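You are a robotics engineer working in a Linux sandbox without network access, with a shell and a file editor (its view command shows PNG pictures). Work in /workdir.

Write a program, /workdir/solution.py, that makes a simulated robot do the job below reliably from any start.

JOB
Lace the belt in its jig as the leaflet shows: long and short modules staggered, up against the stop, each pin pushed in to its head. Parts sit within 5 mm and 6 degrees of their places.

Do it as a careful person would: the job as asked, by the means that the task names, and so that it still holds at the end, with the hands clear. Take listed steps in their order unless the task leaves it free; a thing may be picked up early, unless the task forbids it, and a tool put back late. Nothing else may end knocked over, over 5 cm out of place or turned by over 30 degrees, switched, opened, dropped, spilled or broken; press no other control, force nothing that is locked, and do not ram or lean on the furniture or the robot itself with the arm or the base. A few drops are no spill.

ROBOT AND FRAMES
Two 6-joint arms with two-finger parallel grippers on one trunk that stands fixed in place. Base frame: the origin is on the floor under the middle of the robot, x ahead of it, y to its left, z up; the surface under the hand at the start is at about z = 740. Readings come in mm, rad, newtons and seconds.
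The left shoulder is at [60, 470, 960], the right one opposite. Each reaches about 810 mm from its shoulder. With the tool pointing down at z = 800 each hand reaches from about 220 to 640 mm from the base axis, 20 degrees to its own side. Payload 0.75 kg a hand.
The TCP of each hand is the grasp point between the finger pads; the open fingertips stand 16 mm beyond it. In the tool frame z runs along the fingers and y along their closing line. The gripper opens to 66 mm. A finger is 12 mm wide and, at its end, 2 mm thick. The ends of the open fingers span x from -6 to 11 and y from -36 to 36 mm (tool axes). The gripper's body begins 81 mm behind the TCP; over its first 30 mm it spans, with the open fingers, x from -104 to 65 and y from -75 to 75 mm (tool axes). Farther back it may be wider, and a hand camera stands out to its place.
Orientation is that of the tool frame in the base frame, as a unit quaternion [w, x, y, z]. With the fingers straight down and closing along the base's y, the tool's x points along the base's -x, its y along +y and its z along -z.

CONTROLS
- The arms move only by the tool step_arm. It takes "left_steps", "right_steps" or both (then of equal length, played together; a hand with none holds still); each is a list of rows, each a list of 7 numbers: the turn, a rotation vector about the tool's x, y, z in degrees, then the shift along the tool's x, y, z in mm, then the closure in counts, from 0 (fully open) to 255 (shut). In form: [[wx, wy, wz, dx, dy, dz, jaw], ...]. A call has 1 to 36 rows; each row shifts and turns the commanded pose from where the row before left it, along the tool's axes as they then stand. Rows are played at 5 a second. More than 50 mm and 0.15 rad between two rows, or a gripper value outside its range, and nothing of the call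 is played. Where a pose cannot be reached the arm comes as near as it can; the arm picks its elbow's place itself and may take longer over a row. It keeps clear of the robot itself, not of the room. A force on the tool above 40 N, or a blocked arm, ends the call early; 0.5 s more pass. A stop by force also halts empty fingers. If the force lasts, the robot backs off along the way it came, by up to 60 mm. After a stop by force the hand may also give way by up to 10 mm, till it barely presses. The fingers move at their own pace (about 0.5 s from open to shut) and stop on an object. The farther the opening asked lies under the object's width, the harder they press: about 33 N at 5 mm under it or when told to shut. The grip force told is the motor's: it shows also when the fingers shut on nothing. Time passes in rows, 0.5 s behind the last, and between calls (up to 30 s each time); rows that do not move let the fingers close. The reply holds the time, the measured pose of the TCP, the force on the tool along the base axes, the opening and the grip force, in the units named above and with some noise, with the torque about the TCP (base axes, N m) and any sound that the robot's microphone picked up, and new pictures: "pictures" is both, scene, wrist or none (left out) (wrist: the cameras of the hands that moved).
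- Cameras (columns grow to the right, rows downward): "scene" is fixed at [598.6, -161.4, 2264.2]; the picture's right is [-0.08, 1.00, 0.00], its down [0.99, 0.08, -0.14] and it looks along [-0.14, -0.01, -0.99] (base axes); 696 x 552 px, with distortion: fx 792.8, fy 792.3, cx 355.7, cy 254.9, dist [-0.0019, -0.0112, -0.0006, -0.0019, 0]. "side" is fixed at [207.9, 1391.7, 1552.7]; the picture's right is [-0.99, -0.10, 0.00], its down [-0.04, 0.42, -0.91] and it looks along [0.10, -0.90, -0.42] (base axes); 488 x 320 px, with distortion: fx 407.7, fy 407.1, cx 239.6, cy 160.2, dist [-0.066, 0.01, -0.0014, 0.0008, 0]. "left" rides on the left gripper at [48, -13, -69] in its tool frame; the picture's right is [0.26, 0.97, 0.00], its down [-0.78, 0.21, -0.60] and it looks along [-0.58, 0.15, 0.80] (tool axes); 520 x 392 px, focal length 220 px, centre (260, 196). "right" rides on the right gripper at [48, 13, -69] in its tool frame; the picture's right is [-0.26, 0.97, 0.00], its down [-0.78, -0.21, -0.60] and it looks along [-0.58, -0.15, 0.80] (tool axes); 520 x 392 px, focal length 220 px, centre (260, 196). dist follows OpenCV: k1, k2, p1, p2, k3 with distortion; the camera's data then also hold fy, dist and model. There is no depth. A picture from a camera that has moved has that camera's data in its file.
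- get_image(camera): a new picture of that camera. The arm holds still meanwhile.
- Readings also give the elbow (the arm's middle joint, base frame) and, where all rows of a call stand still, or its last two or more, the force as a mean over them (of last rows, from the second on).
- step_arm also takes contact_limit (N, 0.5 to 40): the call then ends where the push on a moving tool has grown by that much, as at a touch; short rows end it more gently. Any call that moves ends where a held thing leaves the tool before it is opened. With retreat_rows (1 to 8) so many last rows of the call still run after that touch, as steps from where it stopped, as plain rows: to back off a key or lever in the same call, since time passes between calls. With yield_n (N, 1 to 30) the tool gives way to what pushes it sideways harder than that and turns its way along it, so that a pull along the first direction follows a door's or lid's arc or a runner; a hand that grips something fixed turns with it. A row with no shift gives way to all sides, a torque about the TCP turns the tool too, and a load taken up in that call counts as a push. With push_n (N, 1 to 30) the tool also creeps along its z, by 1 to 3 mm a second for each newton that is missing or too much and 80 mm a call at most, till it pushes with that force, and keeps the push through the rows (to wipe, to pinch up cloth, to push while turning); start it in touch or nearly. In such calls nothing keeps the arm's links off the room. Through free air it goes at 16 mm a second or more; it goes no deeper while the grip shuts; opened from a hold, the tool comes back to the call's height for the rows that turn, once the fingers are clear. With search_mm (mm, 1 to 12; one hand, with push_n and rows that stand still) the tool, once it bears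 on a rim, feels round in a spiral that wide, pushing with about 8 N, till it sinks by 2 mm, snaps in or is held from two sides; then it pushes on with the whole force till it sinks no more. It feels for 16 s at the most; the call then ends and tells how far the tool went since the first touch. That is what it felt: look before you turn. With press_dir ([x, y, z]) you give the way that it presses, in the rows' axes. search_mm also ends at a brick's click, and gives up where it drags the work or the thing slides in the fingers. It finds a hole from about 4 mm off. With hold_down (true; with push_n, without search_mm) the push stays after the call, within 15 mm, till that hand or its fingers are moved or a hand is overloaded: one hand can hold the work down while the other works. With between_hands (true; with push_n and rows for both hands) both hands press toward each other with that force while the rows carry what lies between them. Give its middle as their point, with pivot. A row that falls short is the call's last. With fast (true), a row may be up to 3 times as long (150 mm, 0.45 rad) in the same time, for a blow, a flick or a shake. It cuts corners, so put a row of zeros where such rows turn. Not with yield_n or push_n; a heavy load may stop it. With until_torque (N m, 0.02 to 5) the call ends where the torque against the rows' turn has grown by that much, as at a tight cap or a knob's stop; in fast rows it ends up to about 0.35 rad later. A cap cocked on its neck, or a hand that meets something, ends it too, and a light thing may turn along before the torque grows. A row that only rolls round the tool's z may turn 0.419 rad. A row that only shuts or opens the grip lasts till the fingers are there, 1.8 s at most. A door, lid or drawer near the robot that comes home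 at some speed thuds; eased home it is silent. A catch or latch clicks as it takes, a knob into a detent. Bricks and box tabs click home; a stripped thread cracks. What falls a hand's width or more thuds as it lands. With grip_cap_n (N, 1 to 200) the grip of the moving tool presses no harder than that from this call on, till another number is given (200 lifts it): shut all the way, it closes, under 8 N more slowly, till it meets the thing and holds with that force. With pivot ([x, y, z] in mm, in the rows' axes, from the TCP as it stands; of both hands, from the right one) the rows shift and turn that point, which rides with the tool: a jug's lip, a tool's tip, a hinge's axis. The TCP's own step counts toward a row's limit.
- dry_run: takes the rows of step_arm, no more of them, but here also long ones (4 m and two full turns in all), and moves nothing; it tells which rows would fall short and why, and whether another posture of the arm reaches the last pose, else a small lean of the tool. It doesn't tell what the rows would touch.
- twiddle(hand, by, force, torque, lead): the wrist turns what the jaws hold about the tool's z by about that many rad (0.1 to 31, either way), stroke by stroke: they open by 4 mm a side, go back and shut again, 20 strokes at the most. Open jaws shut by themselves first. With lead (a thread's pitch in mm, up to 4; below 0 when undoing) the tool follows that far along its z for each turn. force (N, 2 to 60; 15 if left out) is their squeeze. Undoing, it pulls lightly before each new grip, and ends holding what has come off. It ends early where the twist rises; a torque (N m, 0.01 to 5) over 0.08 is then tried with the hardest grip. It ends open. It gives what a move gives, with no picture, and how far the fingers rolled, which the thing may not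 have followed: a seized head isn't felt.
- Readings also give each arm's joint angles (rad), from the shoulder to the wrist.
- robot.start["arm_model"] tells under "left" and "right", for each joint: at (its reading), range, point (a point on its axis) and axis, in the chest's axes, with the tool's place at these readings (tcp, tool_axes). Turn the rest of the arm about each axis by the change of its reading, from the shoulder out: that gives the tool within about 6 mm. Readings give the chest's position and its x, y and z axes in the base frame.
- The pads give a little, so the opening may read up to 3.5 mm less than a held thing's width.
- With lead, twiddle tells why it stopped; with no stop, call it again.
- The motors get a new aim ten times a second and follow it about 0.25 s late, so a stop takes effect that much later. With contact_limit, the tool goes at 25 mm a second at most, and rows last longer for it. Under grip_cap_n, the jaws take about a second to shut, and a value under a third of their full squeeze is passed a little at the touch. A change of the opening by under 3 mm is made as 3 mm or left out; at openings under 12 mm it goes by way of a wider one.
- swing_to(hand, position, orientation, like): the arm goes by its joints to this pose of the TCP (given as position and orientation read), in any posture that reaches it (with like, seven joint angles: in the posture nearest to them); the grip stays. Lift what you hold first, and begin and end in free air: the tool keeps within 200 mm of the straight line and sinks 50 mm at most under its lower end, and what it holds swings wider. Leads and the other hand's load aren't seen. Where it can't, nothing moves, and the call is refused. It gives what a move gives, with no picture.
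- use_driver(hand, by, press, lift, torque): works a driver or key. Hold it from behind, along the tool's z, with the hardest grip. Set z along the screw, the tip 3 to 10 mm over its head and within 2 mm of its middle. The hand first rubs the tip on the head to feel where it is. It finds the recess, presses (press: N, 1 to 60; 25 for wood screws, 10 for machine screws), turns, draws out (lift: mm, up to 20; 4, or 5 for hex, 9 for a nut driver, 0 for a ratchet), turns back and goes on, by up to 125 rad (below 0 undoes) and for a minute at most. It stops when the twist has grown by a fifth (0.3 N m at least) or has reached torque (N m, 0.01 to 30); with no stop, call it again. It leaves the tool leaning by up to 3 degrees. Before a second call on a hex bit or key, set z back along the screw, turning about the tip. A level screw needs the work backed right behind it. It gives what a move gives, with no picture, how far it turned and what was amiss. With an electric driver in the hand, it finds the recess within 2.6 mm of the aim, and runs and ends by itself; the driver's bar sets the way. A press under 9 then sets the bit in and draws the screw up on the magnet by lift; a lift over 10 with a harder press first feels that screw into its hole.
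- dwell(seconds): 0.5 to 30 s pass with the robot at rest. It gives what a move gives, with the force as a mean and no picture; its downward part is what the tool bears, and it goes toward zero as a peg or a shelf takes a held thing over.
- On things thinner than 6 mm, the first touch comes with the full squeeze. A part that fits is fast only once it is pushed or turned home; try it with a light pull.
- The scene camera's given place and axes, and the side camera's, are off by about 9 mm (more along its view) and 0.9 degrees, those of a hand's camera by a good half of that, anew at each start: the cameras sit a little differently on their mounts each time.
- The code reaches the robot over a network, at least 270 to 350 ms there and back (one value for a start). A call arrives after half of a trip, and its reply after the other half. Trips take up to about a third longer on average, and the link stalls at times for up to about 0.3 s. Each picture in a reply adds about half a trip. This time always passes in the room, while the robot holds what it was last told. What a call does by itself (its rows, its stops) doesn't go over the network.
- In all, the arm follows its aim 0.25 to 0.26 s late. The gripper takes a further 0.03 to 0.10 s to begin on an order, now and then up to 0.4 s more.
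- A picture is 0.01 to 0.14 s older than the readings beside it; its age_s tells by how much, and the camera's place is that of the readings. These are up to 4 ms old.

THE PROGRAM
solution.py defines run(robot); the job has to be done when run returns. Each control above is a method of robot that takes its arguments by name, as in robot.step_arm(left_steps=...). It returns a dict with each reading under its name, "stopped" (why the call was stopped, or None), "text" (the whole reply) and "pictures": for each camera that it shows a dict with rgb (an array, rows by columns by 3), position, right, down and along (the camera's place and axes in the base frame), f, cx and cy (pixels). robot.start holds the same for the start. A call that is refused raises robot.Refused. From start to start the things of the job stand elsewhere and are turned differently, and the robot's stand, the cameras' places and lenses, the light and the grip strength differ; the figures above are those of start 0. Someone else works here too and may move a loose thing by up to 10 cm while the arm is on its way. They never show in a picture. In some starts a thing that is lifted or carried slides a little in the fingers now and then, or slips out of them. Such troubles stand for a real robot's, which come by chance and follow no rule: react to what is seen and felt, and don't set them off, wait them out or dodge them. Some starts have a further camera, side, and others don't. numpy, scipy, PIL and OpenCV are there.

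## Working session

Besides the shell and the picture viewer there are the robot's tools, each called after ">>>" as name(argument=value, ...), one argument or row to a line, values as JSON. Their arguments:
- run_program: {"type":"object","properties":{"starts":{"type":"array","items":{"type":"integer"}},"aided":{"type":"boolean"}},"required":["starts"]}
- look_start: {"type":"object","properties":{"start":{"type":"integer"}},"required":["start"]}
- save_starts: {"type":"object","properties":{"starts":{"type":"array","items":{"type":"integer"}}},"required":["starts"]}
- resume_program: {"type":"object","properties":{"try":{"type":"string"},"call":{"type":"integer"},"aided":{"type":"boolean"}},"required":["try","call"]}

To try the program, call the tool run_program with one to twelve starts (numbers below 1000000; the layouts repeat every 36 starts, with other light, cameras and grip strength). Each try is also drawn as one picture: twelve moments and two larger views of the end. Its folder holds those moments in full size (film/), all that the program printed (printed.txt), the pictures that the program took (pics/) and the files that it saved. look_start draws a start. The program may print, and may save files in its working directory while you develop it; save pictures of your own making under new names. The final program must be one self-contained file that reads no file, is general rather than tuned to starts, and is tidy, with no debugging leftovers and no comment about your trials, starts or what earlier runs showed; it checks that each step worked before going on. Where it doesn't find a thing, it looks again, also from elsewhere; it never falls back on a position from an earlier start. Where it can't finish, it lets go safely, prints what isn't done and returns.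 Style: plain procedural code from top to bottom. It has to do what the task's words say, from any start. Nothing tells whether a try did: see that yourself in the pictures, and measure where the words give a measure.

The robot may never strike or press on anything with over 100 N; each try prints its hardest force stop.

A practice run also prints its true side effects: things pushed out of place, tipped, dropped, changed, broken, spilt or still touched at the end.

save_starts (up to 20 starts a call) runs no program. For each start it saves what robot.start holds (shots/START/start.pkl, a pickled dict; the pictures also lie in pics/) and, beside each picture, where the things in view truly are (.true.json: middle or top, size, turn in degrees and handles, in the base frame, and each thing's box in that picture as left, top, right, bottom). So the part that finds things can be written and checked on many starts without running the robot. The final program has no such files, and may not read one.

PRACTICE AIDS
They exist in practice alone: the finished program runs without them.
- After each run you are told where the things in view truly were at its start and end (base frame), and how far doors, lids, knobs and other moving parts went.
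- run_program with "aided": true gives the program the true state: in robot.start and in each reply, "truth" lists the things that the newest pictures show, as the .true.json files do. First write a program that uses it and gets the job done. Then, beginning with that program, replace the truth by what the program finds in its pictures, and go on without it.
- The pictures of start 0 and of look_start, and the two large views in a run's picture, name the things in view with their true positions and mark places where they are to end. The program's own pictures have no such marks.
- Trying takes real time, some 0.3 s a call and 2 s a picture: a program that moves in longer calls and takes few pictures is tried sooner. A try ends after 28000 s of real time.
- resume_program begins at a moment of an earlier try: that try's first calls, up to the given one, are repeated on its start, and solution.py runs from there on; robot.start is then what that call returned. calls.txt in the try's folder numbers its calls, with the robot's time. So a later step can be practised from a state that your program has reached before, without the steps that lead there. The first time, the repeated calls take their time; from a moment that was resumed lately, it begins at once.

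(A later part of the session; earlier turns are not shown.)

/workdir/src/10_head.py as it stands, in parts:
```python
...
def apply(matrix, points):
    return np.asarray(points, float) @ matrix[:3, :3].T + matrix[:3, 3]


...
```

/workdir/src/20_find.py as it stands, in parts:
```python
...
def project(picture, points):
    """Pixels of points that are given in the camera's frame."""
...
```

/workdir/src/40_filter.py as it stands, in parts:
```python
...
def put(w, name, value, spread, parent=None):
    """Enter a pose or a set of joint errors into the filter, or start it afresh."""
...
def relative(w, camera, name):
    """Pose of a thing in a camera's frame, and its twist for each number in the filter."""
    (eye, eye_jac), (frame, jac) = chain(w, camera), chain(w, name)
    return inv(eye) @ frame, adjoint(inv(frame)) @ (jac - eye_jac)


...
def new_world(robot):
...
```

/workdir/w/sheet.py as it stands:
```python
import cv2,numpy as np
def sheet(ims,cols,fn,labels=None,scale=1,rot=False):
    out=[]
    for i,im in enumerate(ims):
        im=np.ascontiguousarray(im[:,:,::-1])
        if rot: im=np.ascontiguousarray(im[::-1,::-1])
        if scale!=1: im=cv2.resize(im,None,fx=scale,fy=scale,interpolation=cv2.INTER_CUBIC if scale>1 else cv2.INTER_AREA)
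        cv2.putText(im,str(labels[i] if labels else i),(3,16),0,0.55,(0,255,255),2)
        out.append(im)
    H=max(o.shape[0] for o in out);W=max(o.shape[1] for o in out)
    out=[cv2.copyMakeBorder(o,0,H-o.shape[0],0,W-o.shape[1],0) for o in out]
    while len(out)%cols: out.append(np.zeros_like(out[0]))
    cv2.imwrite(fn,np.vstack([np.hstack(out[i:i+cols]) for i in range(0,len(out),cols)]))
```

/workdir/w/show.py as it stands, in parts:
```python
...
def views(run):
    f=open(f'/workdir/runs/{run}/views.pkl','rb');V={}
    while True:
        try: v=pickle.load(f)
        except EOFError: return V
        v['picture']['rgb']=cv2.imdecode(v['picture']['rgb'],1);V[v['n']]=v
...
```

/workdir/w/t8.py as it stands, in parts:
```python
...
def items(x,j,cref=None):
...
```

```bash
cd /workdir && cat src/90_dev.py w/lib.py w/show.py w/t17.py; ls runs w
```

```text
# ================================================================ development only
import pickle, time, sys, os, traceback
np.set_printoptions(precision=1, suppress=True, linewidth=220, sign=" ")
DEV = SimpleNamespace(calls=0, pics=0, reply=None, cpu=time.process_time(), stop=None, resume=None, views=[], moves=[], w=None, verbose=1)
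#OPTIONS


class Spy:
    def __init__(self, robot):
        self.robot, self.start, self.Refused = robot, robot.start, robot.Refused

    def __getattr__(self, name):
        def call(**kw):
            DEV.calls += 1
            reply = getattr(self.robot, name)(**kw)
            DEV.reply = reply
            text = reply.get("text", "")
            if reply.get("stopped"):
                print(f"  !! call {DEV.calls} {name} stopped: {reply['stopped']}")
            for line in text.splitlines():
                if "sound" in line.lower() or "heard" in line.lower() or "short" in line.lower().split(":")[0]:
                    print(f"  !! call {DEV.calls}: {line[:200]}")
            return reply
        return call


def _deg(m):
    t = to_twist(m)
    return np.r_[t[:3], np.degrees(t[3:])]


def _wrap(name, before=None, after=None):
    f = globals()[name]

    def g(*a, **k):
        if before:
            before(*a, **k)
        r = f(*a, **k)
        if after:
            after(r, *a, **k)
        return r
    globals()[name] = g


def _after_look(view, w, hand, sought=None):
    DEV.pics += 1
    held = w.arm[hand].held
    jig = inv(where(w, "jig"))
    text = ""
    if held:
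        m = jig @ where(w, held)
        if w.kind[held] == "pin":
            m = m @ shift(x=-PIN_HALF)
        text = f"{held} in jig {_deg(m)} hand {_deg(w.value[held])[:3]}"
    elif sought in w.kind:
        text = f"{sought} at {where(w, sought)[:3, 3]} {heading(where(w, sought)):.1f}"
    q = " ".join(f"{n.replace('ong ', '').replace('hort ', '').replace('in ', '')}{'=' if n in view.seen else '!'}{int(v * 100)}" for n, v in view.quality.items())
    print(f"  look {DEV.pics} c{DEV.calls} {hand[0]} {sys._getframe(2).f_code.co_name} {text} o={w.arm[hand].opening} | {q}")
    marks = []
    for n in view.quality:
        if n in w.kind:
            M = relative(w, view.camera, n)[0]
            marks.append((n, n in view.seen, project(view.picture, apply(M, visible_edges(w, view, n, M)[:, :3])).astype(np.float32)))
    state = {k: v for k, v in vars(w).items() if k != "robot"}
    state["cov"] = w.cov.astype(np.float32)
    pickle.dump(dict(n=DEV.pics, hand=hand, picture={**view.picture, "rgb": cv2.imencode(".jpg", view.picture["rgb"], [1, 97])[1]}, marks=marks,
                     value=dict(w.value), kind=dict(w.kind), parent=dict(w.parent), joints=w.arm[hand].joints, truth=DEV.reply.get("truth")), open("views.pkl", "ab"))


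def _before_drive(w, hand, goals, *a, **k):
    DEV.from_ = w.arm[hand].joints, w.arm[hand].play.copy()


def _after_drive(r, w, hand, goals, speed=30.0, touching=False):
    arm = w.arm[hand]
    DEV.moves.append((DEV.calls, hand, DEV.from_[0], goals, arm.joints, DEV.from_[1], touching, speed, DEV.reply.get(hand + "_force")))
    if DEV.verbose > 1:
        print(f"    drive c{DEV.calls} way {(goals[-1] - (goals[-2] if len(goals) > 1 else DEV.from_[0])) * 1e3} miss {(arm.joints - goals[-1]) * 1e3} F {DEV.reply.get(hand + '_force')}")


def _checkpoint(label):
    def f(w, *a):
        print(f"== {label} {a} call {DEV.calls} t={DEV.reply['time_s'] if DEV.reply and 'time_s' in DEV.reply else 0} cpu={time.process_time() - DEV.cpu:.0f}", flush=True)
        pickle.dump(({k: v for k, v in vars(w).items() if k != "robot"}, DEV.calls, DEV.pics), open(f"state_{DEV.calls}.pkl", "wb"))
        if DEV.stop == (label, *a):
            raise Trouble("stopped for development")
    return f


def _belt(r, w, *a):
    print("   belt", " ".join(f"{k[0]}{'LR'[k[1]]}{_deg(displacement(w, n, *k))[[0, 1, 5]]}" for k, n in w.laid.items()),
          " ".join(f"{n}{_deg(inv(where(w, 'jig')) @ where(w, n) @ shift(x=PIN_HALF - HEAD_THICK))[:3]}" for n in w.laced))


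_wrap("look", after=_after_look)
_wrap("drive", _before_drive, _after_drive)
_wrap("lay_module", _checkpoint("lay"), _belt)
_wrap("lace_pin", _checkpoint("pin"), _belt)
_wrap("survey", after=lambda r, w, kinds: print("  survey", kinds, {n: where(w, n)[:2, 3].round().tolist() for k in kinds for n in loose(w, k)}))
_wrap("take", lambda w, hand, name, grip: print(f"  take {hand} {name} {where(w, name)[:3, 3]} {heading(where(w, name)):.0f}"), lambda r, *a: r or print("  take FAILED"))
_wrap("give_up_load", lambda w, hand: print(f"  GIVE UP {hand} opening {w.arm[hand].opening}"))
_wrap("spot", after=lambda r, w, v, n: print("  spot", n, r))
_wrap("settle", lambda *a: setattr(DEV, "c0", DEV.calls), lambda r, *a: DEV.verbose > 1 and print(f"    settle {DEV.calls - DEV.c0} calls worst {r:.2f}"))
_run, _new_world, _bearings, _lay, _lace = run, new_world, get_bearings, lay_module, lace_pin


def new_world(robot):
    if DEV.resume:
        state, DEV.calls, DEV.pics = pickle.load(open(DEV.resume, "rb"))
        DEV.w = SimpleNamespace(robot=robot, **state)
    else:
        DEV.w = _new_world(robot)
    return DEV.w


def get_bearings(w):
    if not DEV.resume:
        _bearings(w)


def lay_module(w, row, side):
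    if (row, side) not in w.laid:
        _lay(w, row, side)


def lace_pin(w, hinge):
    if hinge >= len(w.laced):
        _lace(w, hinge)


def run(robot):
    t0 = time.time()
    try:
        _run(Spy(robot))
    except Exception:
        print("CRASH", traceback.format_exc()[-1500:])
    pickle.dump(DEV.moves, open("moves.pkl", "wb"))
    w = DEV.w
    print(f"END calls {DEV.calls} pics {DEV.pics} real {time.time() - t0:.0f}s cpu {time.process_time() - DEV.cpu:.0f}s laid {len(w.laid)} laced {len(w.laced)} zero", w.value["right zero"] * 1e3, w.value["left zero"] * 1e3)
import sys,pickle,json,glob,time; sys.path.insert(0,'/workdir/w')
for _f in sorted(glob.glob('/workdir/src/[1-8]*.py')): exec(compile(open(_f).read(),_f,'exec'))
from sheet import sheet
np.set_printoptions(precision=2, suppress=True, linewidth=190)
def overlay(w,view,sc=2,names=None):
    im=view.picture['rgb'].copy()
    cs=cv2.findContours(view.hidden.astype(np.uint8),cv2.RETR_LIST,cv2.CHAIN_APPROX_NONE)[0];cv2.drawContours(im,cs,-1,(255,255,0),1)
    im=cv2.resize(im,None,fx=sc,fy=sc,interpolation=cv2.INTER_CUBIC)
    for n in names or view.quality:
        if n not in w.kind and 'fingers' not in n: continue
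        M=relative(w,view.camera,n)[0];E=visible_edges(w,view,n,M)
        for u in project(view.picture,apply(M,E[:,:3])):
            cv2.circle(im,(int((u[0]+.5)*sc*16-8),int((u[1]+.5)*sc*16-8)),16,(255,0,0) if n in view.seen else (255,0,255),-1,cv2.LINE_AA,4)
    return im
import sys,pickle,cv2,numpy as np; sys.path.insert(0,'/workdir/w')
from sheet import sheet
def views(run):
    f=open(f'/workdir/runs/{run}/views.pkl','rb');V={}
    while True:
        try: v=pickle.load(f)
        except EOFError: return V
        v['picture']['rgb']=cv2.imdecode(v['picture']['rgb'],1);V[v['n']]=v
if __name__=='__main__':
    V=views(sys.argv[1]);ns=[int(a) for a in sys.argv[2].split(',')];sc=float(sys.argv[3]) if len(sys.argv)>3 else 1.5
    crop=[int(a) for a in sys.argv[4].split(',')] if len(sys.argv)>4 else (0,520,0,392);ims=[]
    for n in ns:
        v=V[n];im=cv2.resize(v['picture']['rgb'],None,fx=sc,fy=sc,interpolation=cv2.INTER_CUBIC)
        if 'raw' not in sys.argv:
          for name,ok,U in v['marks']:
            for u in U: cv2.circle(im,(int((u[0]+.5)*sc*16-8),int((u[1]+.5)*sc*16-8)),16,(255,0,0) if ok else (255,0,255),-1,cv2.LINE_AA,4)
        ims.append(im[int(crop[2]*sc):int(crop[3]*sc),int(crop[0]*sc):int(crop[1]*sc)])
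    sheet(ims,max(1,min(len(ns),int(1700//ims[0].shape[1]))),'/workdir/w/a.png',labels=ns)
exec(open('/workdir/w/lib.py').read())
from show import views
from scipy.optimize import least_squares
V=views('009_start0');st=pickle.load(open('shots/0/start.pkl','rb'));w=new_world(SimpleNamespace(start=st))
def load(v):
    for k,x in v['value'].items(): put(w,k,x,np.zeros(6),v['parent'][k])
    w.kind=v['kind'];w.arm[v['hand']].joints=v['joints']
def edges(g,eye):
    wr,ws,h,W,L,H,Ws=g;E=[];lab=[]
    for i,(a,b,f,ch) in enumerate([((0,0),(0,-L),(1,0),'fence'),((-wr,ws),(-wr,-L),(-1,0),'fence'),((0,0),(Ws,0),(0,-1),'fence'),((-wr,ws),(Ws,ws),(0,1),'fence'),((Ws,0),(Ws,ws),(1,0),'fence'),((-wr,-L),(0,-L),(0,-1),'fence'),((W,0),(W,-L),(1,0),'plate'),((0,-L),(W,-L),(0,-1),'plate')]):
        lo,hi=(0,h) if ch=='fence' else(-H,0);n=[50,50,30,30,5,5,50,30][i]
        E.append(stretch((*a,hi),(*b,hi),(*f,0),n,ch,.03 if n>9 else .2));lab+=[(i,0)]*n
        E.append(stretch((*a,lo),(*b,lo),(0,0,-1),n,ch,.03 if n>9 else .2));lab+=[(i,1)]*n
    return np.vstack(E),np.array(lab)
F=np.array([(1,0),(-1,0),(0,-1),(0,1),(1,0),(0,-1),(1,0),(0,-1)]);A=np.array([(0,0),(-10,0),(0,0),(0,10),(151,0),(0,-265),(151,0),(0,-265)])
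ns=[1,2,9,10,12,25,26,27,28,29,33,34,35]+[n for n in V if n>40 and n%5==0];D=[]
for n in ns:
    v=V[n];load(v);w.arm['right'].opening=66 if n<3 else 20;vw=new_view(w,'right',v['picture']);vw.hidden[300:]|=n>2;D.append([vw,relative(w,'right camera','jig')[0],{k:inv(where(w,k))@where(w,'jig') for k in w.kind if w.kind[k] in CELLS},dict(w.kind)])
g=np.array([10.3,11,12,151.2,265.2,18,151.2]);x=np.r_[g,np.zeros(6*len(D))]
for rad in(6,4,3,2,2):
    Q=[]
    for j,(vw,M,oth,kd) in enumerate(D):
        P=M@from_twist(x[7+6*j:13+6*j]);eye=inv(P)[:3,3];E,lab=edges(x[:7],eye);u,nn,_=linearise(vw.picture,P,E);d,ok=nearest_edges(vw,E,u,nn,rad)
        face=((eye[:2]-A[lab[:,0]])*F[lab[:,0]]).sum(1);ok&=np.where(lab[:,1]==0,face<0,face>25)
        ins=(u>3).all(1)&(u<(516,388)).all(1)&(apply(P,E[:,:3])[:,2]>25);ins[ins]=~vw.hidden[u[ins,1].astype(int),u[ins,0].astype(int)];ok&=ins
        for k,T in oth.items(): ok&=~covered(kd[k],apply(T,E[:,:3]),apply(T,eye))
        Q.append((u+d[:,None]*nn,nn,ok,lab))
    def fv(x,j):
        q,nn,ok,_=Q[j];return ((project(D[j][0].picture,apply(D[j][1]@from_twist(x[7+6*j:13+6*j]),edges(x[:7],None)[0][:,:3]))-q)*nn).sum(1)[ok]
    sig=np.r_[[20]*7,np.tile([3,3,.5,.004,.004,.01],len(D))];x0=np.r_[g,np.zeros(6*len(D))]
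    for it in range(3):
        H=np.diag(1/sig**2);b=(x-x0)/sig**2
        for j in range(len(D)):
            r0=fv(x,j);idx=list(range(7))+list(range(7+6*j,13+6*j));J=np.zeros((len(r0),13))
            for a,k in enumerate(idx):
                xx=x.copy();xx[k]+=1e-5;J[:,a]=(fv(xx,j)-r0)/1e-5
            wt=1/(1+(r0/(rad/5))**2);H[np.ix_(idx,idx)]+=J.T@(J*wt[:,None]);b[idx]+=J.T@(wt*r0)
        x-=np.linalg.solve(H,b)
    print(x[:7])
R=np.concatenate([fv(x,j) for j in range(len(D))]);Lb=np.vstack([q[3][q[2]] for q in Q])
for i in range(8):
    for k in(0,1):
        m=(Lb==(i,k)).all(1)
        if m.any(): print(i,'top' if k==0 else 'bot',m.sum(),np.percentile(R[m],[15,50,85]))
print([ (n,x[7+6*j:10+6*j].round(1).tolist()) for j,n in enumerate(ns[:8])])
runs:
003_start9
004_start9
005_start0
006_start0
007_start0
008_start0
008_start5
009_start0

w:
a.png
b.png
base.py
c5.pkl
c5b.pkl
jigs.pkl
kin.py
lib.py
o0.txt
o1.txt
sheet.py
sheet0.png
sheet1.png
sheet2.png
sheet3.png
show.py
t1.py
t10.py
t11.py
t12.py
t13.py
t14.py
t15.py
t16.py
t17.py
t2.py
t3.py
t4.py
t5.py
t6.py
t7.py
t8.py
t9.py
vis.py
world0.pkl
world11.pkl
world13.pkl
world16.pkl
world19.pkl
world26.pkl
world27.pkl
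world32.pkl
world33.pkl
world9.pkl
```

View /workdir/start0/pics/000_scene.png

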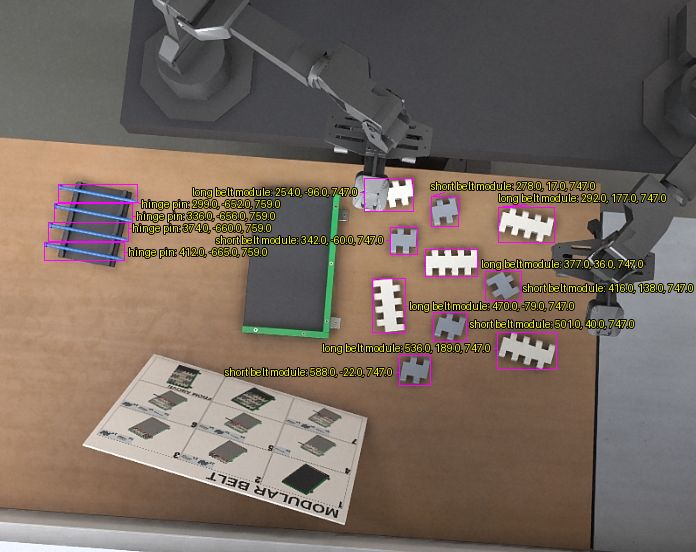

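```bash
cd /workdir && grep look runs/009_start0/printed.txt | cut -c1-170 | sed -n 1,36p; python w/show.py 009_start0 1,2,9,12 1.6 0,520,0,392 raw
```

```text
  look 1 c10 r get_bearings  o=66.0 | jig=99
  look 2 c12 r get_bearings  o=66.0 | jig=98
  look 3 c20 r take long 4 at [253.3 -99.8 740. ] 102.3 o=19.5 | jig!43 l4=92 s1=100 s2=83 l1=92
  look 4 c22 r take long 4 at [ 255.4 -100.2  740. ] 102.0 o=19.5 | l4=97 s1=100 s2=78 jig=63 l1=89
  look 5 c24 r take long 4 at [ 255.7 -100.6  740. ] 101.9 o=19.5 | l4=98 s1=98 s2=73 jig=68 l1=88
  look 6 c26 r take  o=19.5 | l4=98 s1=100 jig=50 l1=82
  look 7 c28 r take long 4 in jig [-103.6 -276.9  -18.2    0.     0.  -166.9] hand [21.5 -6.3 22.1] o=10.7 | l4=98 s1=97 jig!41 l3!14 l1=66
  look 8 c30 r take long 4 in jig [-100.9 -280.9   26.7    0.8   -0.7 -166.7] hand [21.4 -6.3 22.1] o=10.7 | l4=90 s1=100 s2=80 jig=50 l1=89
  look 9 c33 r slide_in long 4 in jig [ 55.6 -59.3  29.6  -0.3   0.1  -0.1] hand [21.5 -6.3 22.2] o=10.7 | l4=98 jig=94 l1=100
  look 10 c35 r slide_in long 4 in jig [ 53.2 -36.3   2.2  -0.3  -0.1  -0.2] hand [21.4 -6.3 22.2] o=10.7 | l4=98 jig=70 l1=98 s1!0
  look 11 c42 r slide_in long 4 in jig [ 50.1 -30.3   1.3  -0.    0.1   0.1] hand [21.4 -6.3 22.2] o=10.7 | l4=98 jig=52 l1=100 s1!1
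  look 12 c44 r slide_in long 4 in jig [ 50.4 -28.    0.4  -0.5  -0.2   0.3] hand [21.4 -6.3 22.2] o=10.7 | l4=98 jig=59 l1=100 s1!0
  look 13 c47 r slide_in long 4 in jig [ 50.1 -31.3   0.3   0.3   0.2  -0. ] hand [21.4 -6.2 22.2] o=10.7 | l4=100 jig=60 l1=94 s1!0
  look 14 c49 r slide_in long 4 in jig [ 50.5 -27.9   0.4  -0.5  -0.1   0.1] hand [21.4 -6.2 22.2] o=10.7 | l4=97 jig=57 l1=100 s1!0
  look 15 c57 r slide_in long 4 in jig [ 50.3 -29.2   0.8   0.1   0.3  -0. ] hand [21.4 -6.1 22.2] o=10.7 | l4=99 jig=61 l1=100 s1!0
  look 16 c61 r slide_in long 4 in jig [ 50.4 -29.4   0.8  -0.2   0.6   0.2] hand [21.5 -6.1 22.2] o=10.7 | l4=98 jig=59 l1=100 s1!0
  look 17 c68 r slide_in long 4 in jig [ 50.4 -30.7   0.7  -0.6   0.9   0. ] hand [21.5 -6.  22.2] o=10.7 | l4=98 jig=60 l1=89 s1!0
  look 18 c70 r slide_in long 4 in jig [ 50.5 -27.8   0.8  -0.5  -0.2  -0.1] hand [21.4 -6.  22.2] o=10.7 | l4=98 jig=56 l1=100 s1!0
  look 19 c74 r slide_in long 4 in jig [ 50.4 -28.5   1.1   0.1  -0.1   0. ] hand [21.5 -6.  22.1] o=10.7 | l4=97 jig=58 l1=100 s1!0
  look 20 c81 r slide_in long 4 in jig [ 50.4 -31.4   0.3  -0.6   0.2  -0.2] hand [21.5 -6.  22.1] o=10.7 | l4=98 jig=65 l1=88 s1!0
  look 21 c88 r slide_in long 4 in jig [ 50.5 -29.8   1.3  -0.7   0.5   0.2] hand [21.5 -6.  22.2] o=10.7 | l4=98 jig=64 l1=91 s1!0
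  look 22 c90 r slide_in long 4 in jig [ 50.4 -27.6   1.6  -0.2  -0.1  -0.1] hand [21.5 -6.  22. ] o=10.7 | l4=99 jig=59 l1=100 s1!0
  look 23 c98 r slide_in long 4 in jig [ 50.3 -28.8   1.3  -0.2   0.6   0.2] hand [21.5 -6.  22. ] o=10.7 | l4=100 jig=62 l1=98 s1!0
  look 24 c100 r slide_in long 4 in jig [ 50.4 -27.4   2.7  -0.3   0.1  -0. ] hand [21.6 -6.  21.9] o=10.7 | l4=99 jig=68 l1=100 s1!0
  look 25 c112 r take long 5 at [ 503.8 -261.1  758. ] 87.8 o=19.8 | l5=100 jig=93
  look 26 c114 r take long 5 at [ 504.1 -261.   758. ] 87.8 o=19.8 | l5=100 jig=78
  look 27 c116 r take long 5 at [ 504.2 -261.   758. ] 87.9 o=19.8 | l5=98 jig=74
  look 28 c126 r take long 5 at [ 501.5 -261.3  758. ] 87.9 o=19.8 | l5=100 jig=100
  look 29 c128 r take long 5 at [ 501.1 -261.3  758. ] 87.8 o=19.8 | l5=100 jig=72
  look 30 c132 r take long 5 at [ 500.8 -261.3  758. ] 87.8 o=19.8 | l5=100 jig=69
  look 31 c134 r take  o=19.8 | jig=92 l5!98
  look 32 c136 r take long 5 in jig [  51.3  -30.8    0.5   -0.3    0.1 -179.4] hand [21.  -6.5 24. ] o=10.4 | l5=100 jig=92
  look 33 c138 r take long 5 in jig [  53.6  -37.9   16.8    0.8   -3.1 -179.2] hand [21.  -6.5 23.9] o=10.4 | l5=100 jig=96
  look 34 c141 r slide_in long 5 in jig [ 57.8 -60.1  30.1   0.2   0.   -0.6] hand [21.1 -6.5 23.9] o=10.4 | l5=98 jig=100 l2=100
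  look 35 c143 r slide_in long 5 in jig [ 52.3 -37.1   3.3  -0.2  -0.    0.2] hand [21.1 -6.5 23.9] o=10.4 | l5=100 jig=71 l2=98 s1!0
  look 36 c150 r slide_in long 5 in jig [ 50.4 -29.6   0.7   0.    0.5  -0. ] hand [21.1 -6.4 24. ] o=10.4 | l5=98 jig=66 l2=98 s1!0
```

View /workdir/w/a.png

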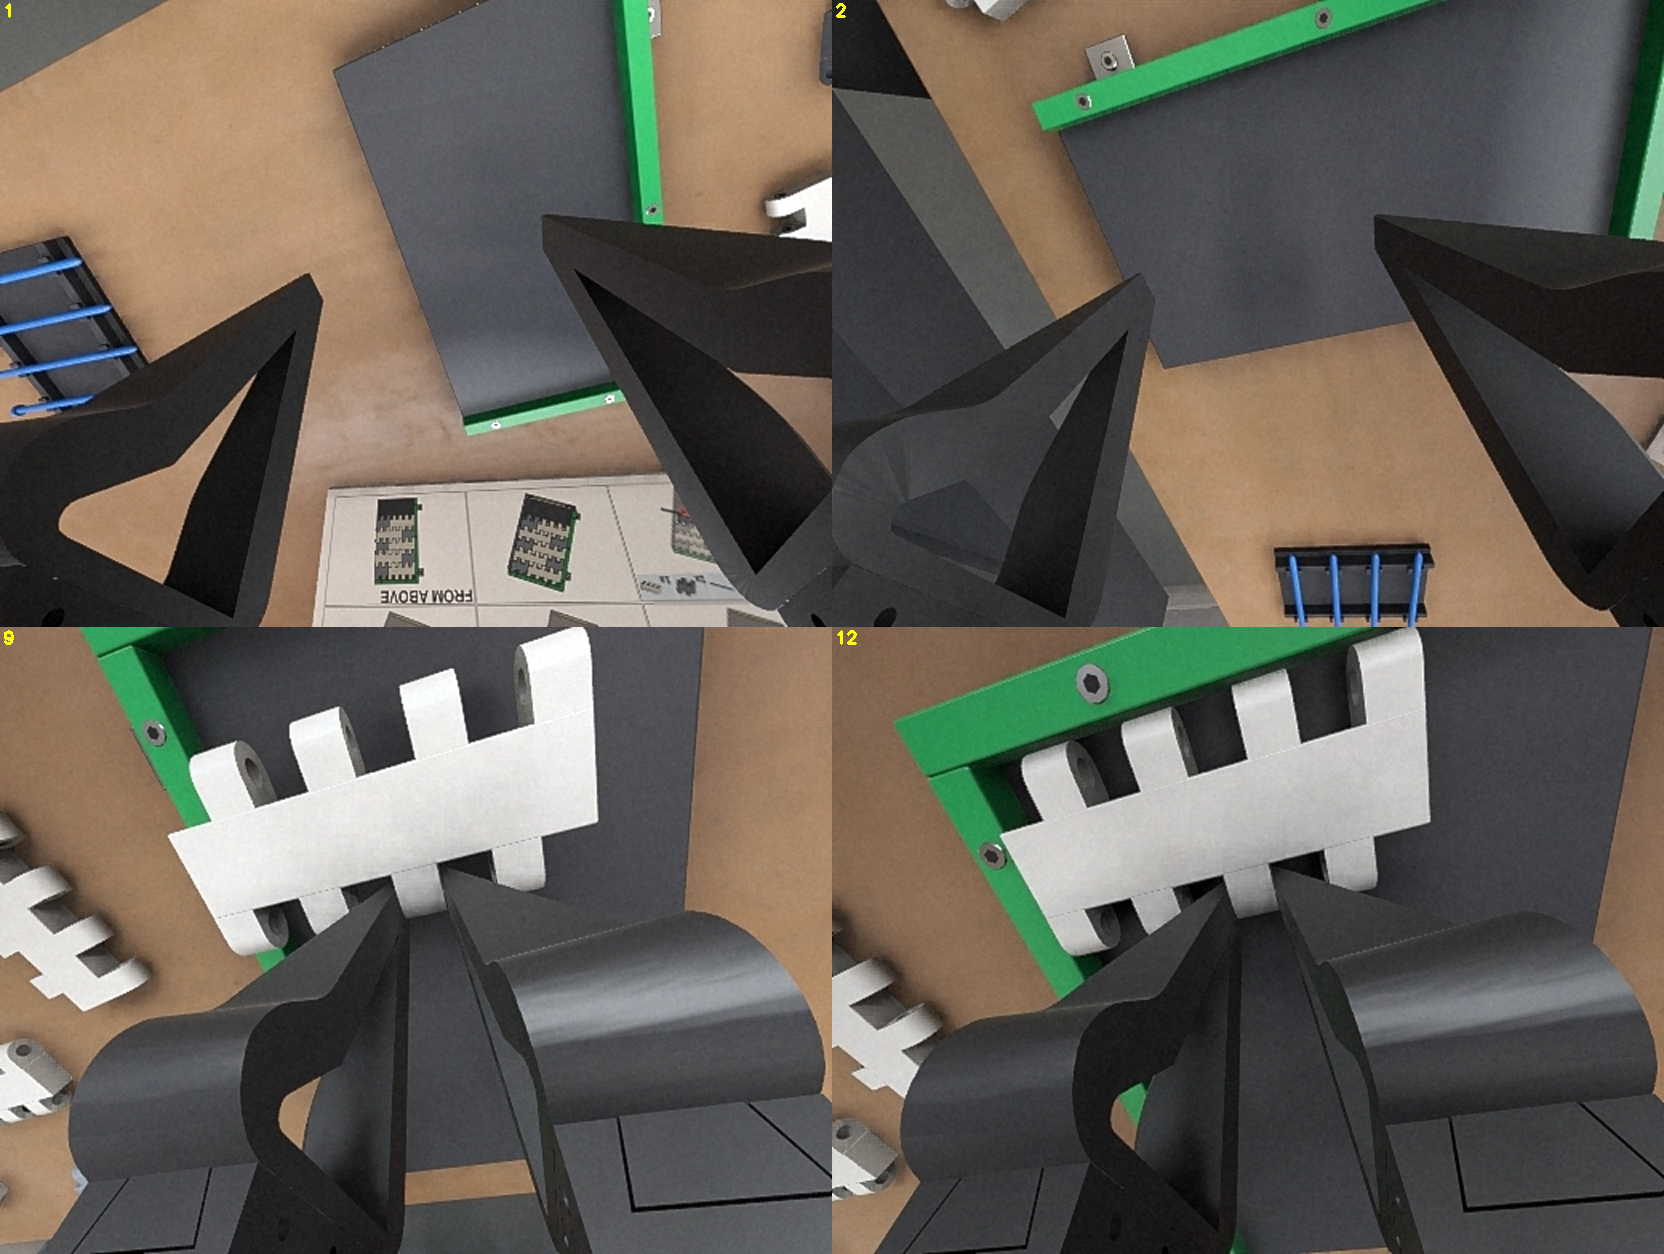

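```bash
cd /workdir && cat > w/t18.py <<'E'
exec(open('/workdir/w/lib.py').read())
from show import views
V=views('009_start0');st=pickle.load(open('shots/0/start.pkl','rb'));w=new_world(SimpleNamespace(start=st))
def load(v):
    for k,x in v['value'].items(): put(w,k,x,np.zeros(6),v['parent'][k])
    w.kind=v['kind'];w.arm[v['hand']].joints=v['joints']
ims=[]
for n in (12,26,28,35):
    v=V[n];load(v);M=relative(w,'right camera','jig')[0]
    xs=np.arange(-20,165,.2);ys=np.arange(22,-40,-.2)
    P=np.stack([*np.meshgrid(xs,ys),np.full((len(ys),len(xs)),12.)],-1)
    im=cv2.remap(v['picture']['rgb'],project(v['picture'],apply(M,P)).astype(np.float32),None,cv2.INTER_CUBIC)
    for x in (-10,0,150,151): cv2.line(im,(int((x+20)/.2),0),(int((x+20)/.2),im.shape[0]),(255,0,0),1)
    for y in (10,0): cv2.line(im,(0,int((22-y)/.2)),(im.shape[1],int((22-y)/.2)),(255,0,0),1)
    ims.append(im);print(n,inv(M)[:3,3])
sheet(ims,2,'w/a.png')
E
python w/t18.py
```

```text
12 [ 66.72 -17.89  98.99]
26 [ 35.18 -39.85 128.97]
28 [ 32.95 -37.65 151.19]
35 [ 69.13 -25.86 103.37]
```

View /workdir/w/a.png

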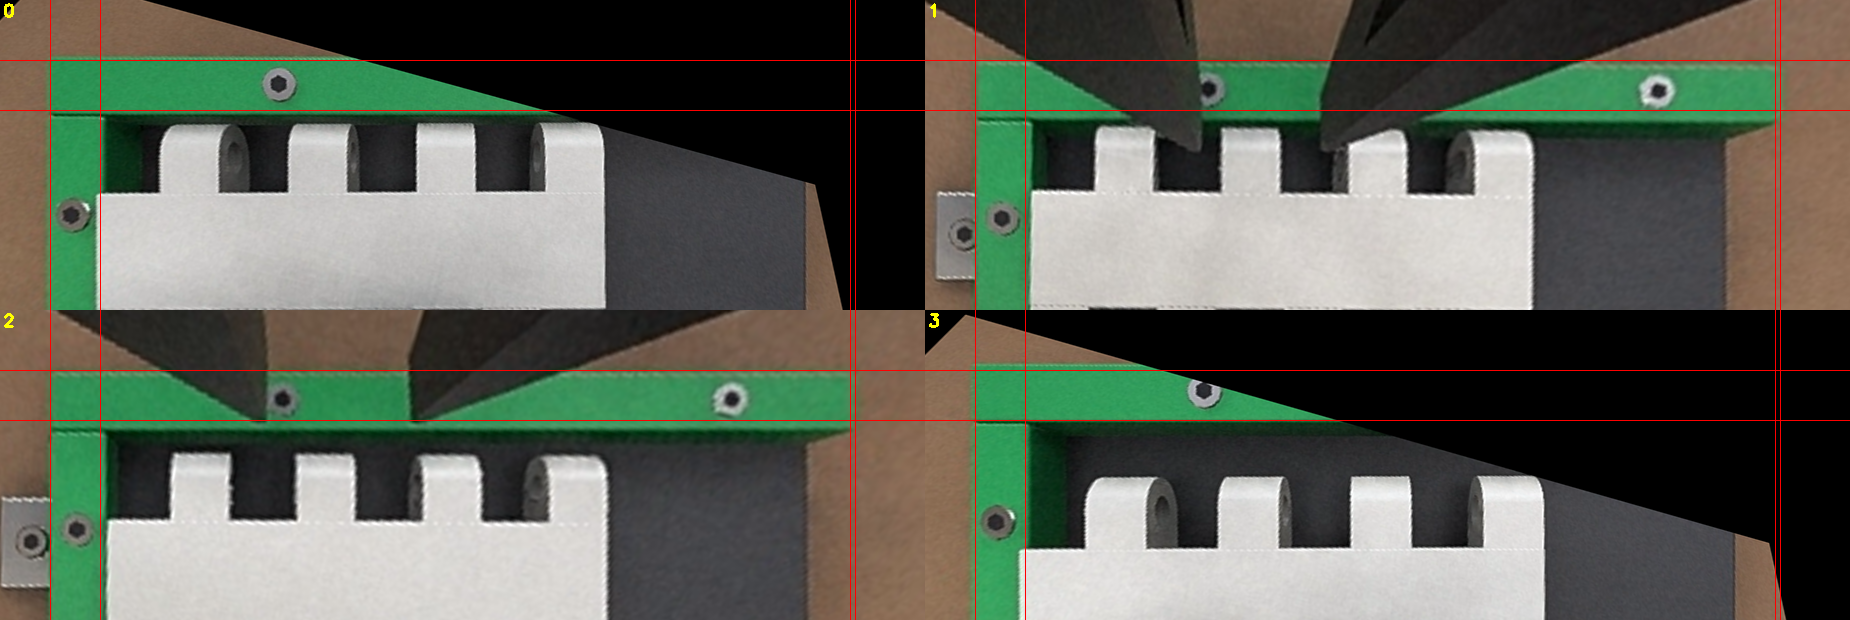

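```bash
cd /workdir && sed -e 's/ok&=np.where(lab\[:,1\]==0,face<0,face>25)/ok\&=np.where(lab[:,0]<6,lab[:,1]==0,np.where(lab[:,1]==0,face<0,face>25))/' -e 's/g=np.array(\[10.3,11,12,151.2,265.2,18,151.2\])/g=np.array([11,11,12,150.2,264,18,150])/' -e 's/D.append(\[vw,relative(w,.right camera.,.jig.)\[0\],{k:inv(where(w,k))@where(w,.jig.)/D.append([vw,relative(w,"right camera","jig")[0]@shift(1,-1.3),{k:inv(where(w,k))@where(w,"jig")@shift(1,-1.3)/' w/t17.py > w/t19.py && python w/t19.py; cat shots/0/pics/*scene.true.json | python -c "
import json,sys
d=json.load(sys.stdin)
for t in (d if isinstance(d,list) else d['things']):
    if 'module' not in str(t)[:60] and 'pin' not in str(t)[:40]: print(t)
" | cut -c1-400
```

```text
[ 11.44  11.59  11.96 150.27 263.49  18.   150.21]
[ 11.47  11.6   11.86 150.3  263.58  18.   150.39]
[ 11.47  11.6   11.87 150.3  263.62  18.   150.38]
[ 11.46  11.6   11.91 150.28 263.66  18.   150.33]
[ 11.46  11.6   11.9  150.29 263.69  18.   150.35]
0 top 156 [-0.69 -0.03  0.5 ]
1 top 272 [-0.26  0.01  0.2 ]
2 top 360 [-0.39 -0.01  0.28]
3 top 341 [-0.31 -0.02  0.25]
4 top 51 [-0.15  0.01  0.31]
5 top 5 [-0.33 -0.13 -0.05]
6 top 327 [-0.24 -0.01  0.3 ]
7 top 35 [-0.25  0.02  0.32]
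[(1, [0.4, -0.3, 0.0]), (2, [1.3, 0.0, 0.1]), (9, [-0.1, 0.8, 0.2]), (10, [-0.2, 1.0, 0.1]), (12, [-0.0, 0.4, 0.1]), (25, [0.1, -0.4, -0.2]), (26, [0.3, -0.5, -0.3]), (27, [0.1, -0.2, -0.1])]
```

```bash
cd /workdir && cat > w/mv.py <<'E'
import pickle,sys,numpy as np
np.set_printoptions(precision=1,suppress=True,linewidth=250,sign=' ',formatter={'float':lambda x:f'{x:5.1f}' if abs(x)<99 else f'{x:5.0f}'})
M=pickle.load(open(f'/workdir/runs/{sys.argv[1]}/moves.pkl','rb'));a,b=int(sys.argv[2]),int(sys.argv[3]);js=[int(c) for c in sys.argv[4]]
for c,h,s,g,e,p,t,sp,F in M:
    if a<=c<=b and h=='right':
        way=g[-1]-(g[-2] if len(g)>1 else s)
        print(c,'T' if t else ' ',' | '.join(str(np.array([way[j],(e-s)[j] if len(g)==1 else 0,p[j,0],p[j,1],(e-g[-1])[j]])*1e3)[1:-1] for j in js))
E
echo "way went lead band miss"; python w/mv.py 009_start0 1 110 345
```

```text
way went lead band miss
6     0.0   0.0   0.0   2.0  -0.1 |  -268   0.0   0.0   2.0   1.2 |  -0.0   0.0   0.0   6.5  -0.8
9    15.1   0.0   0.0   2.0  -0.1 |  29.2   0.0  -0.9   2.3  -0.6 |  78.7   0.0   5.5   4.8   4.1
11     9.2   0.0   0.1   2.0  -4.8 | -54.5   0.0  -0.6   2.5   1.8 | -14.5   0.0   3.0   3.3   5.7
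18   -19.6   0.0   3.0   3.0   1.4 |  71.5   0.0  -1.5   3.3  -8.1 |  -307   0.0   0.1   5.9  -1.9
21     1.3   4.8   2.3   3.6   3.6 | -72.3 -71.9   3.8   5.7   0.3 | -13.9 -18.5   1.4   5.4  -4.5
23    -2.7  -3.5   0.5   2.0  -0.8 | -25.7 -24.8   3.7   5.8   0.9 |   1.2   3.8   4.0   4.6   2.6
25     4.4   3.2   0.8   1.8  -1.2 | -38.6 -39.2   3.3   6.0  -0.6 |  -9.0  -3.6   2.7   3.4   5.5
29    -6.5   0.0   1.4   2.1   2.5 |  77.3   0.0   3.6   5.9  -2.9 |  12.9   0.0   0.3   4.9  -3.0
32   -36.4   0.0   0.1   2.8   5.3 | -51.2   0.0   5.1   6.9   1.2 |  -399   0.0   1.9   5.7  -2.0
34    11.9   0.0  -3.5   4.0  -0.7 |  27.0   0.0   4.3   7.2   3.4 | -35.3   0.0   3.2   5.2   5.2
36    -2.7   1.9  -3.2   4.3   4.6 |   1.9   5.9   2.4   5.9   4.0 |  -1.3  -6.4   0.1   6.2  -5.1
37    -3.2 -11.8  -5.2   5.9  -8.6 |  -8.2  -5.1   0.8   5.0   3.0 |   2.9   6.3   2.5   5.4   3.4
38     9.8  15.0  -2.5   4.1   5.2 |  -2.1   0.9  -0.6   6.2   3.0 |  -4.8  -7.1   0.8   3.9  -2.3
39     1.1  -3.5  -4.5   2.6  -4.6 |  -3.3  -4.4  -1.5   6.8  -1.1 |  -5.0   0.7   1.6   3.4   5.7
40     5.8   3.2  -3.1   3.4  -2.6 |   2.7   5.6  -1.2   6.6   2.9 |  -7.0  -4.9  -0.1   4.3   2.2
41     2.0   1.7  -2.3   3.8  -0.3 |  -4.7  -1.9  -2.2   5.9   2.9 |  -1.7  -3.1  -0.7   4.6  -1.4
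43 T  -0.6   0.7  -2.3   3.8   1.2 |  13.2  15.4  -3.1   6.4   2.2 |  -4.4 -10.0  -0.3   4.5  -5.6
45 T  -9.6 -12.0  -2.3   3.8  -2.4 | -20.9 -29.0  -3.1   6.4  -8.1 |  22.4  17.8  -0.3   4.5  -4.6
46     2.6   2.8  -2.3   3.8   0.2 |  -1.6  -0.1  -3.1   6.4   1.5 |  -0.4  -5.3  -0.3   4.5  -4.9
48 T   6.4  11.0  -2.3   3.8   4.6 |  24.9  28.1  -3.9   6.8   3.2 | -15.8 -18.4   1.2   3.9  -2.6
50 T -10.9 -18.8  -2.3   3.8  -7.9 | -19.6 -26.8  -3.9   6.8  -7.2 |  20.3  19.2   1.2   3.9  -1.1
51     9.5   0.8  -2.3   3.8  -8.7 |   6.7   3.9  -3.9   6.8  -2.8 |  -4.4  -0.3   1.2   3.9   4.2
52     8.3  -0.8   0.4   4.8  -9.0 |   1.9   2.5  -2.9   7.4   0.6 |  -3.8  -0.4  -0.5   4.5   3.4
53     8.7  12.8   3.4   5.8   4.0 |  11.2  11.1  -3.0   7.3  -0.1 |  -2.1  -2.7  -1.9   5.0  -0.6
54    -7.6 -10.6   2.0   5.3  -3.0 |  -9.0 -17.6  -3.0   7.3  -8.6 |   3.8  -0.5  -1.7   4.9  -4.3
55     9.9  14.2   3.3   4.4   4.3 |   6.2   5.8   0.2   5.2  -0.4 |  -3.8  -6.9   0.1   6.4  -3.1
56     1.6  -0.0   1.9   3.6  -1.6 |  -0.4  -1.9   0.4   5.3  -1.5 |  -3.7  -2.0   1.1   5.8   1.7
58     4.4  10.2   2.7   3.9   5.8 |   0.8   2.4   2.6   3.9   1.6 |  -6.0 -10.5   0.6   6.0  -4.6
59     1.2   2.3   1.0   3.2   1.1 |  -2.3   3.3   2.1   3.6   5.6 |  -3.5  -0.6   1.9   5.4   3.0
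60    -0.0   4.0   0.6   3.1   4.0 |  -4.5  -3.6   0.3   4.7   0.9 |  -4.1  -9.9   1.0   5.8  -5.8
62     3.8  -0.0  -1.5   2.3  -3.9 |  -0.1   0.1  -0.0   4.8   0.1 |  -3.4  -0.0   2.8   5.1   3.3
63     4.4  12.1  -0.0   2.8   7.7 |   0.4   6.8  -0.0   4.8   6.4 |  -3.9 -10.1   1.5   5.6  -6.3
64    -1.1  -5.7  -2.4   2.0  -4.5 |  -5.9  -5.8  -2.5   3.4   0.1 |  -1.2  -1.5   3.4   5.0  -0.4
65     6.4   0.5  -0.5   0.6  -5.9 |  -0.1  -0.6  -2.6   3.4  -0.5 |  -1.9   0.8   3.5   4.9   2.6
66     5.8  -0.1   1.3   1.7  -5.9 |   0.0  -0.7  -1.4   2.8  -0.8 |  -2.6  -0.0   2.7   5.2   2.6
67     6.1   8.7   3.3   2.6   2.6 |   0.2   1.1  -0.3   2.4   0.9 |  -2.9  -6.7   1.6   5.6  -3.8
69 T -29.4 -26.0   2.5   2.3   3.5 |  14.0  19.4  -1.5   1.6   5.4 |  22.7  23.6   2.8   5.2   0.8
71 T  -8.5  -9.3   2.5   2.3  -0.9 | -20.5 -19.0  -1.5   1.6   1.5 |  15.2  14.1   2.8   5.2  -1.1
72     9.2  11.4   2.5   2.3   2.2 |  16.8  16.9  -1.5   1.6   0.2 | -10.6  -8.8   2.8   5.2   1.8
73    -8.5  -7.5   1.8   2.0   1.0 |  -9.9 -10.0  -1.5   1.5  -0.1 |   4.4   3.5   2.2   5.4  -0.9
75     8.1  10.3   1.4   2.3   2.2 |   2.9   5.3  -1.5   1.5   2.4 |  -6.2  -6.9   2.6   5.7  -0.7
76    -0.1  -1.2   0.7   1.9  -1.1 |  -4.7  -5.3  -2.3   1.1  -0.7 |  -1.9  -2.1   2.8   5.6  -0.1
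77     5.6   0.0   1.7   1.3  -5.6 |   0.6   0.0  -2.0   0.9  -0.6 |  -5.0   0.0   2.8   5.5   5.0
78     5.6   0.0   3.8   2.5  -5.6 |   0.6   0.0  -1.5   1.2  -0.6 |  -5.0   0.0   1.0   6.3   5.0
79     5.6  -0.1   5.8   3.5  -5.6 |   0.6  -0.7  -1.0   1.5  -1.3 |  -5.0  -0.0  -0.8   7.0   5.0
80     5.9   8.4   7.8   4.3   2.4 |   0.8   5.6  -0.6   1.6   4.8 |  -5.4  -7.1  -2.6   7.7  -1.7
82    -4.9  -5.7   7.0   4.0  -0.8 |  -7.7  -6.5  -2.1   1.1   1.2 |  -0.2  -1.2  -2.1   7.5  -1.0
83     3.5  12.3   7.3   3.8   8.8 |  -2.2  -0.5  -2.5   1.4   1.8 |  -2.2  -7.6   0.5   6.6  -5.4
84     5.7  10.0   4.6   2.3   4.3 |  12.9  11.0  -3.1   1.7  -1.9 |  -9.8 -13.1   2.2   6.0  -3.3
85    -3.2  -1.2   3.2   1.6   2.0 |  -6.6  -1.2  -2.4   2.1   5.4 |   1.3   0.4   3.3   5.7  -0.8
86    -1.7  -0.2   2.4   2.1   1.5 |  -5.4  -0.2  -4.2   3.2   5.1 |   0.5  -0.1   3.7   6.0  -0.6
87    -0.3  -2.1   1.6   2.5  -1.8 |  -4.1  -0.6  -6.1   4.1   3.6 |  -0.8  -0.3   4.2   6.3   0.5
89 T -23.3 -18.5   2.9   2.0   4.7 |   2.6  10.7  -7.2   4.5   8.0 |  21.3  25.6   3.7   6.6   4.3
91 T  -5.8  -3.3   2.9   2.0   2.5 | -16.4 -28.0  -7.2   4.5 -11.7 |  10.9   8.5   3.7   6.6  -2.4
92    11.1  10.2   2.9   2.0  -0.9 |  10.4   8.9  -7.2   4.5  -1.5 | -16.8 -13.7   3.7   6.6   3.1
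93     6.7   4.7   3.3   2.2  -2.0 |  14.5   7.8  -6.6   4.9  -6.7 |  -8.9  -8.0   2.7   7.1   0.9
94    -1.6  -3.3   3.9   2.5  -1.8 |  -5.0 -10.3  -4.3   6.0  -5.2 |   1.9   6.2   2.4   7.2   4.3
95     8.1   9.3   4.5   2.1   1.3 |   4.3  10.8  -2.4   4.9   6.5 | -11.5 -10.6   0.8   6.2   0.9
96     1.0   2.7   4.1   1.9   1.7 |  -3.4  -2.8  -4.5   3.7   0.7 |  -3.3  -5.1   0.5   6.3  -1.8
97     2.1  -2.0   3.6   1.6  -4.1 |  -0.5  -0.7  -4.8   3.8  -0.2 |  -2.7   1.9   1.0   6.1   4.6
99 T -15.4  -7.7   4.9   2.1   7.7 |  15.7  20.8  -4.7   3.8   5.1 |  13.8   8.8  -0.4   6.6  -5.0
101 T -11.5  -7.4   4.9   2.1   4.1 | -18.9 -31.5  -4.7   3.8 -12.6 |  19.1  12.0  -0.4   6.6  -7.1
102 T   0.5   1.5   4.9   2.1   1.0 |   2.9   3.4  -4.7   3.8   0.4 |  -0.6   0.4  -0.4   6.6   1.0
104 T  18.4  28.3   4.9   2.1  10.0 |   133   140  -4.7   3.8   7.1 | -24.3 -30.1  -0.4   6.6  -5.8
106    12.9   0.0   4.9   2.1   7.1 |  27.7   0.0  -4.7   3.8  -5.4 |   367   0.0  -0.4   6.6  -5.4
110    13.7   0.0  -0.3   0.4  -2.4 |  71.0   0.0  -0.8   5.1  -1.0 |  89.2   0.0   3.5   8.0   5.4
```

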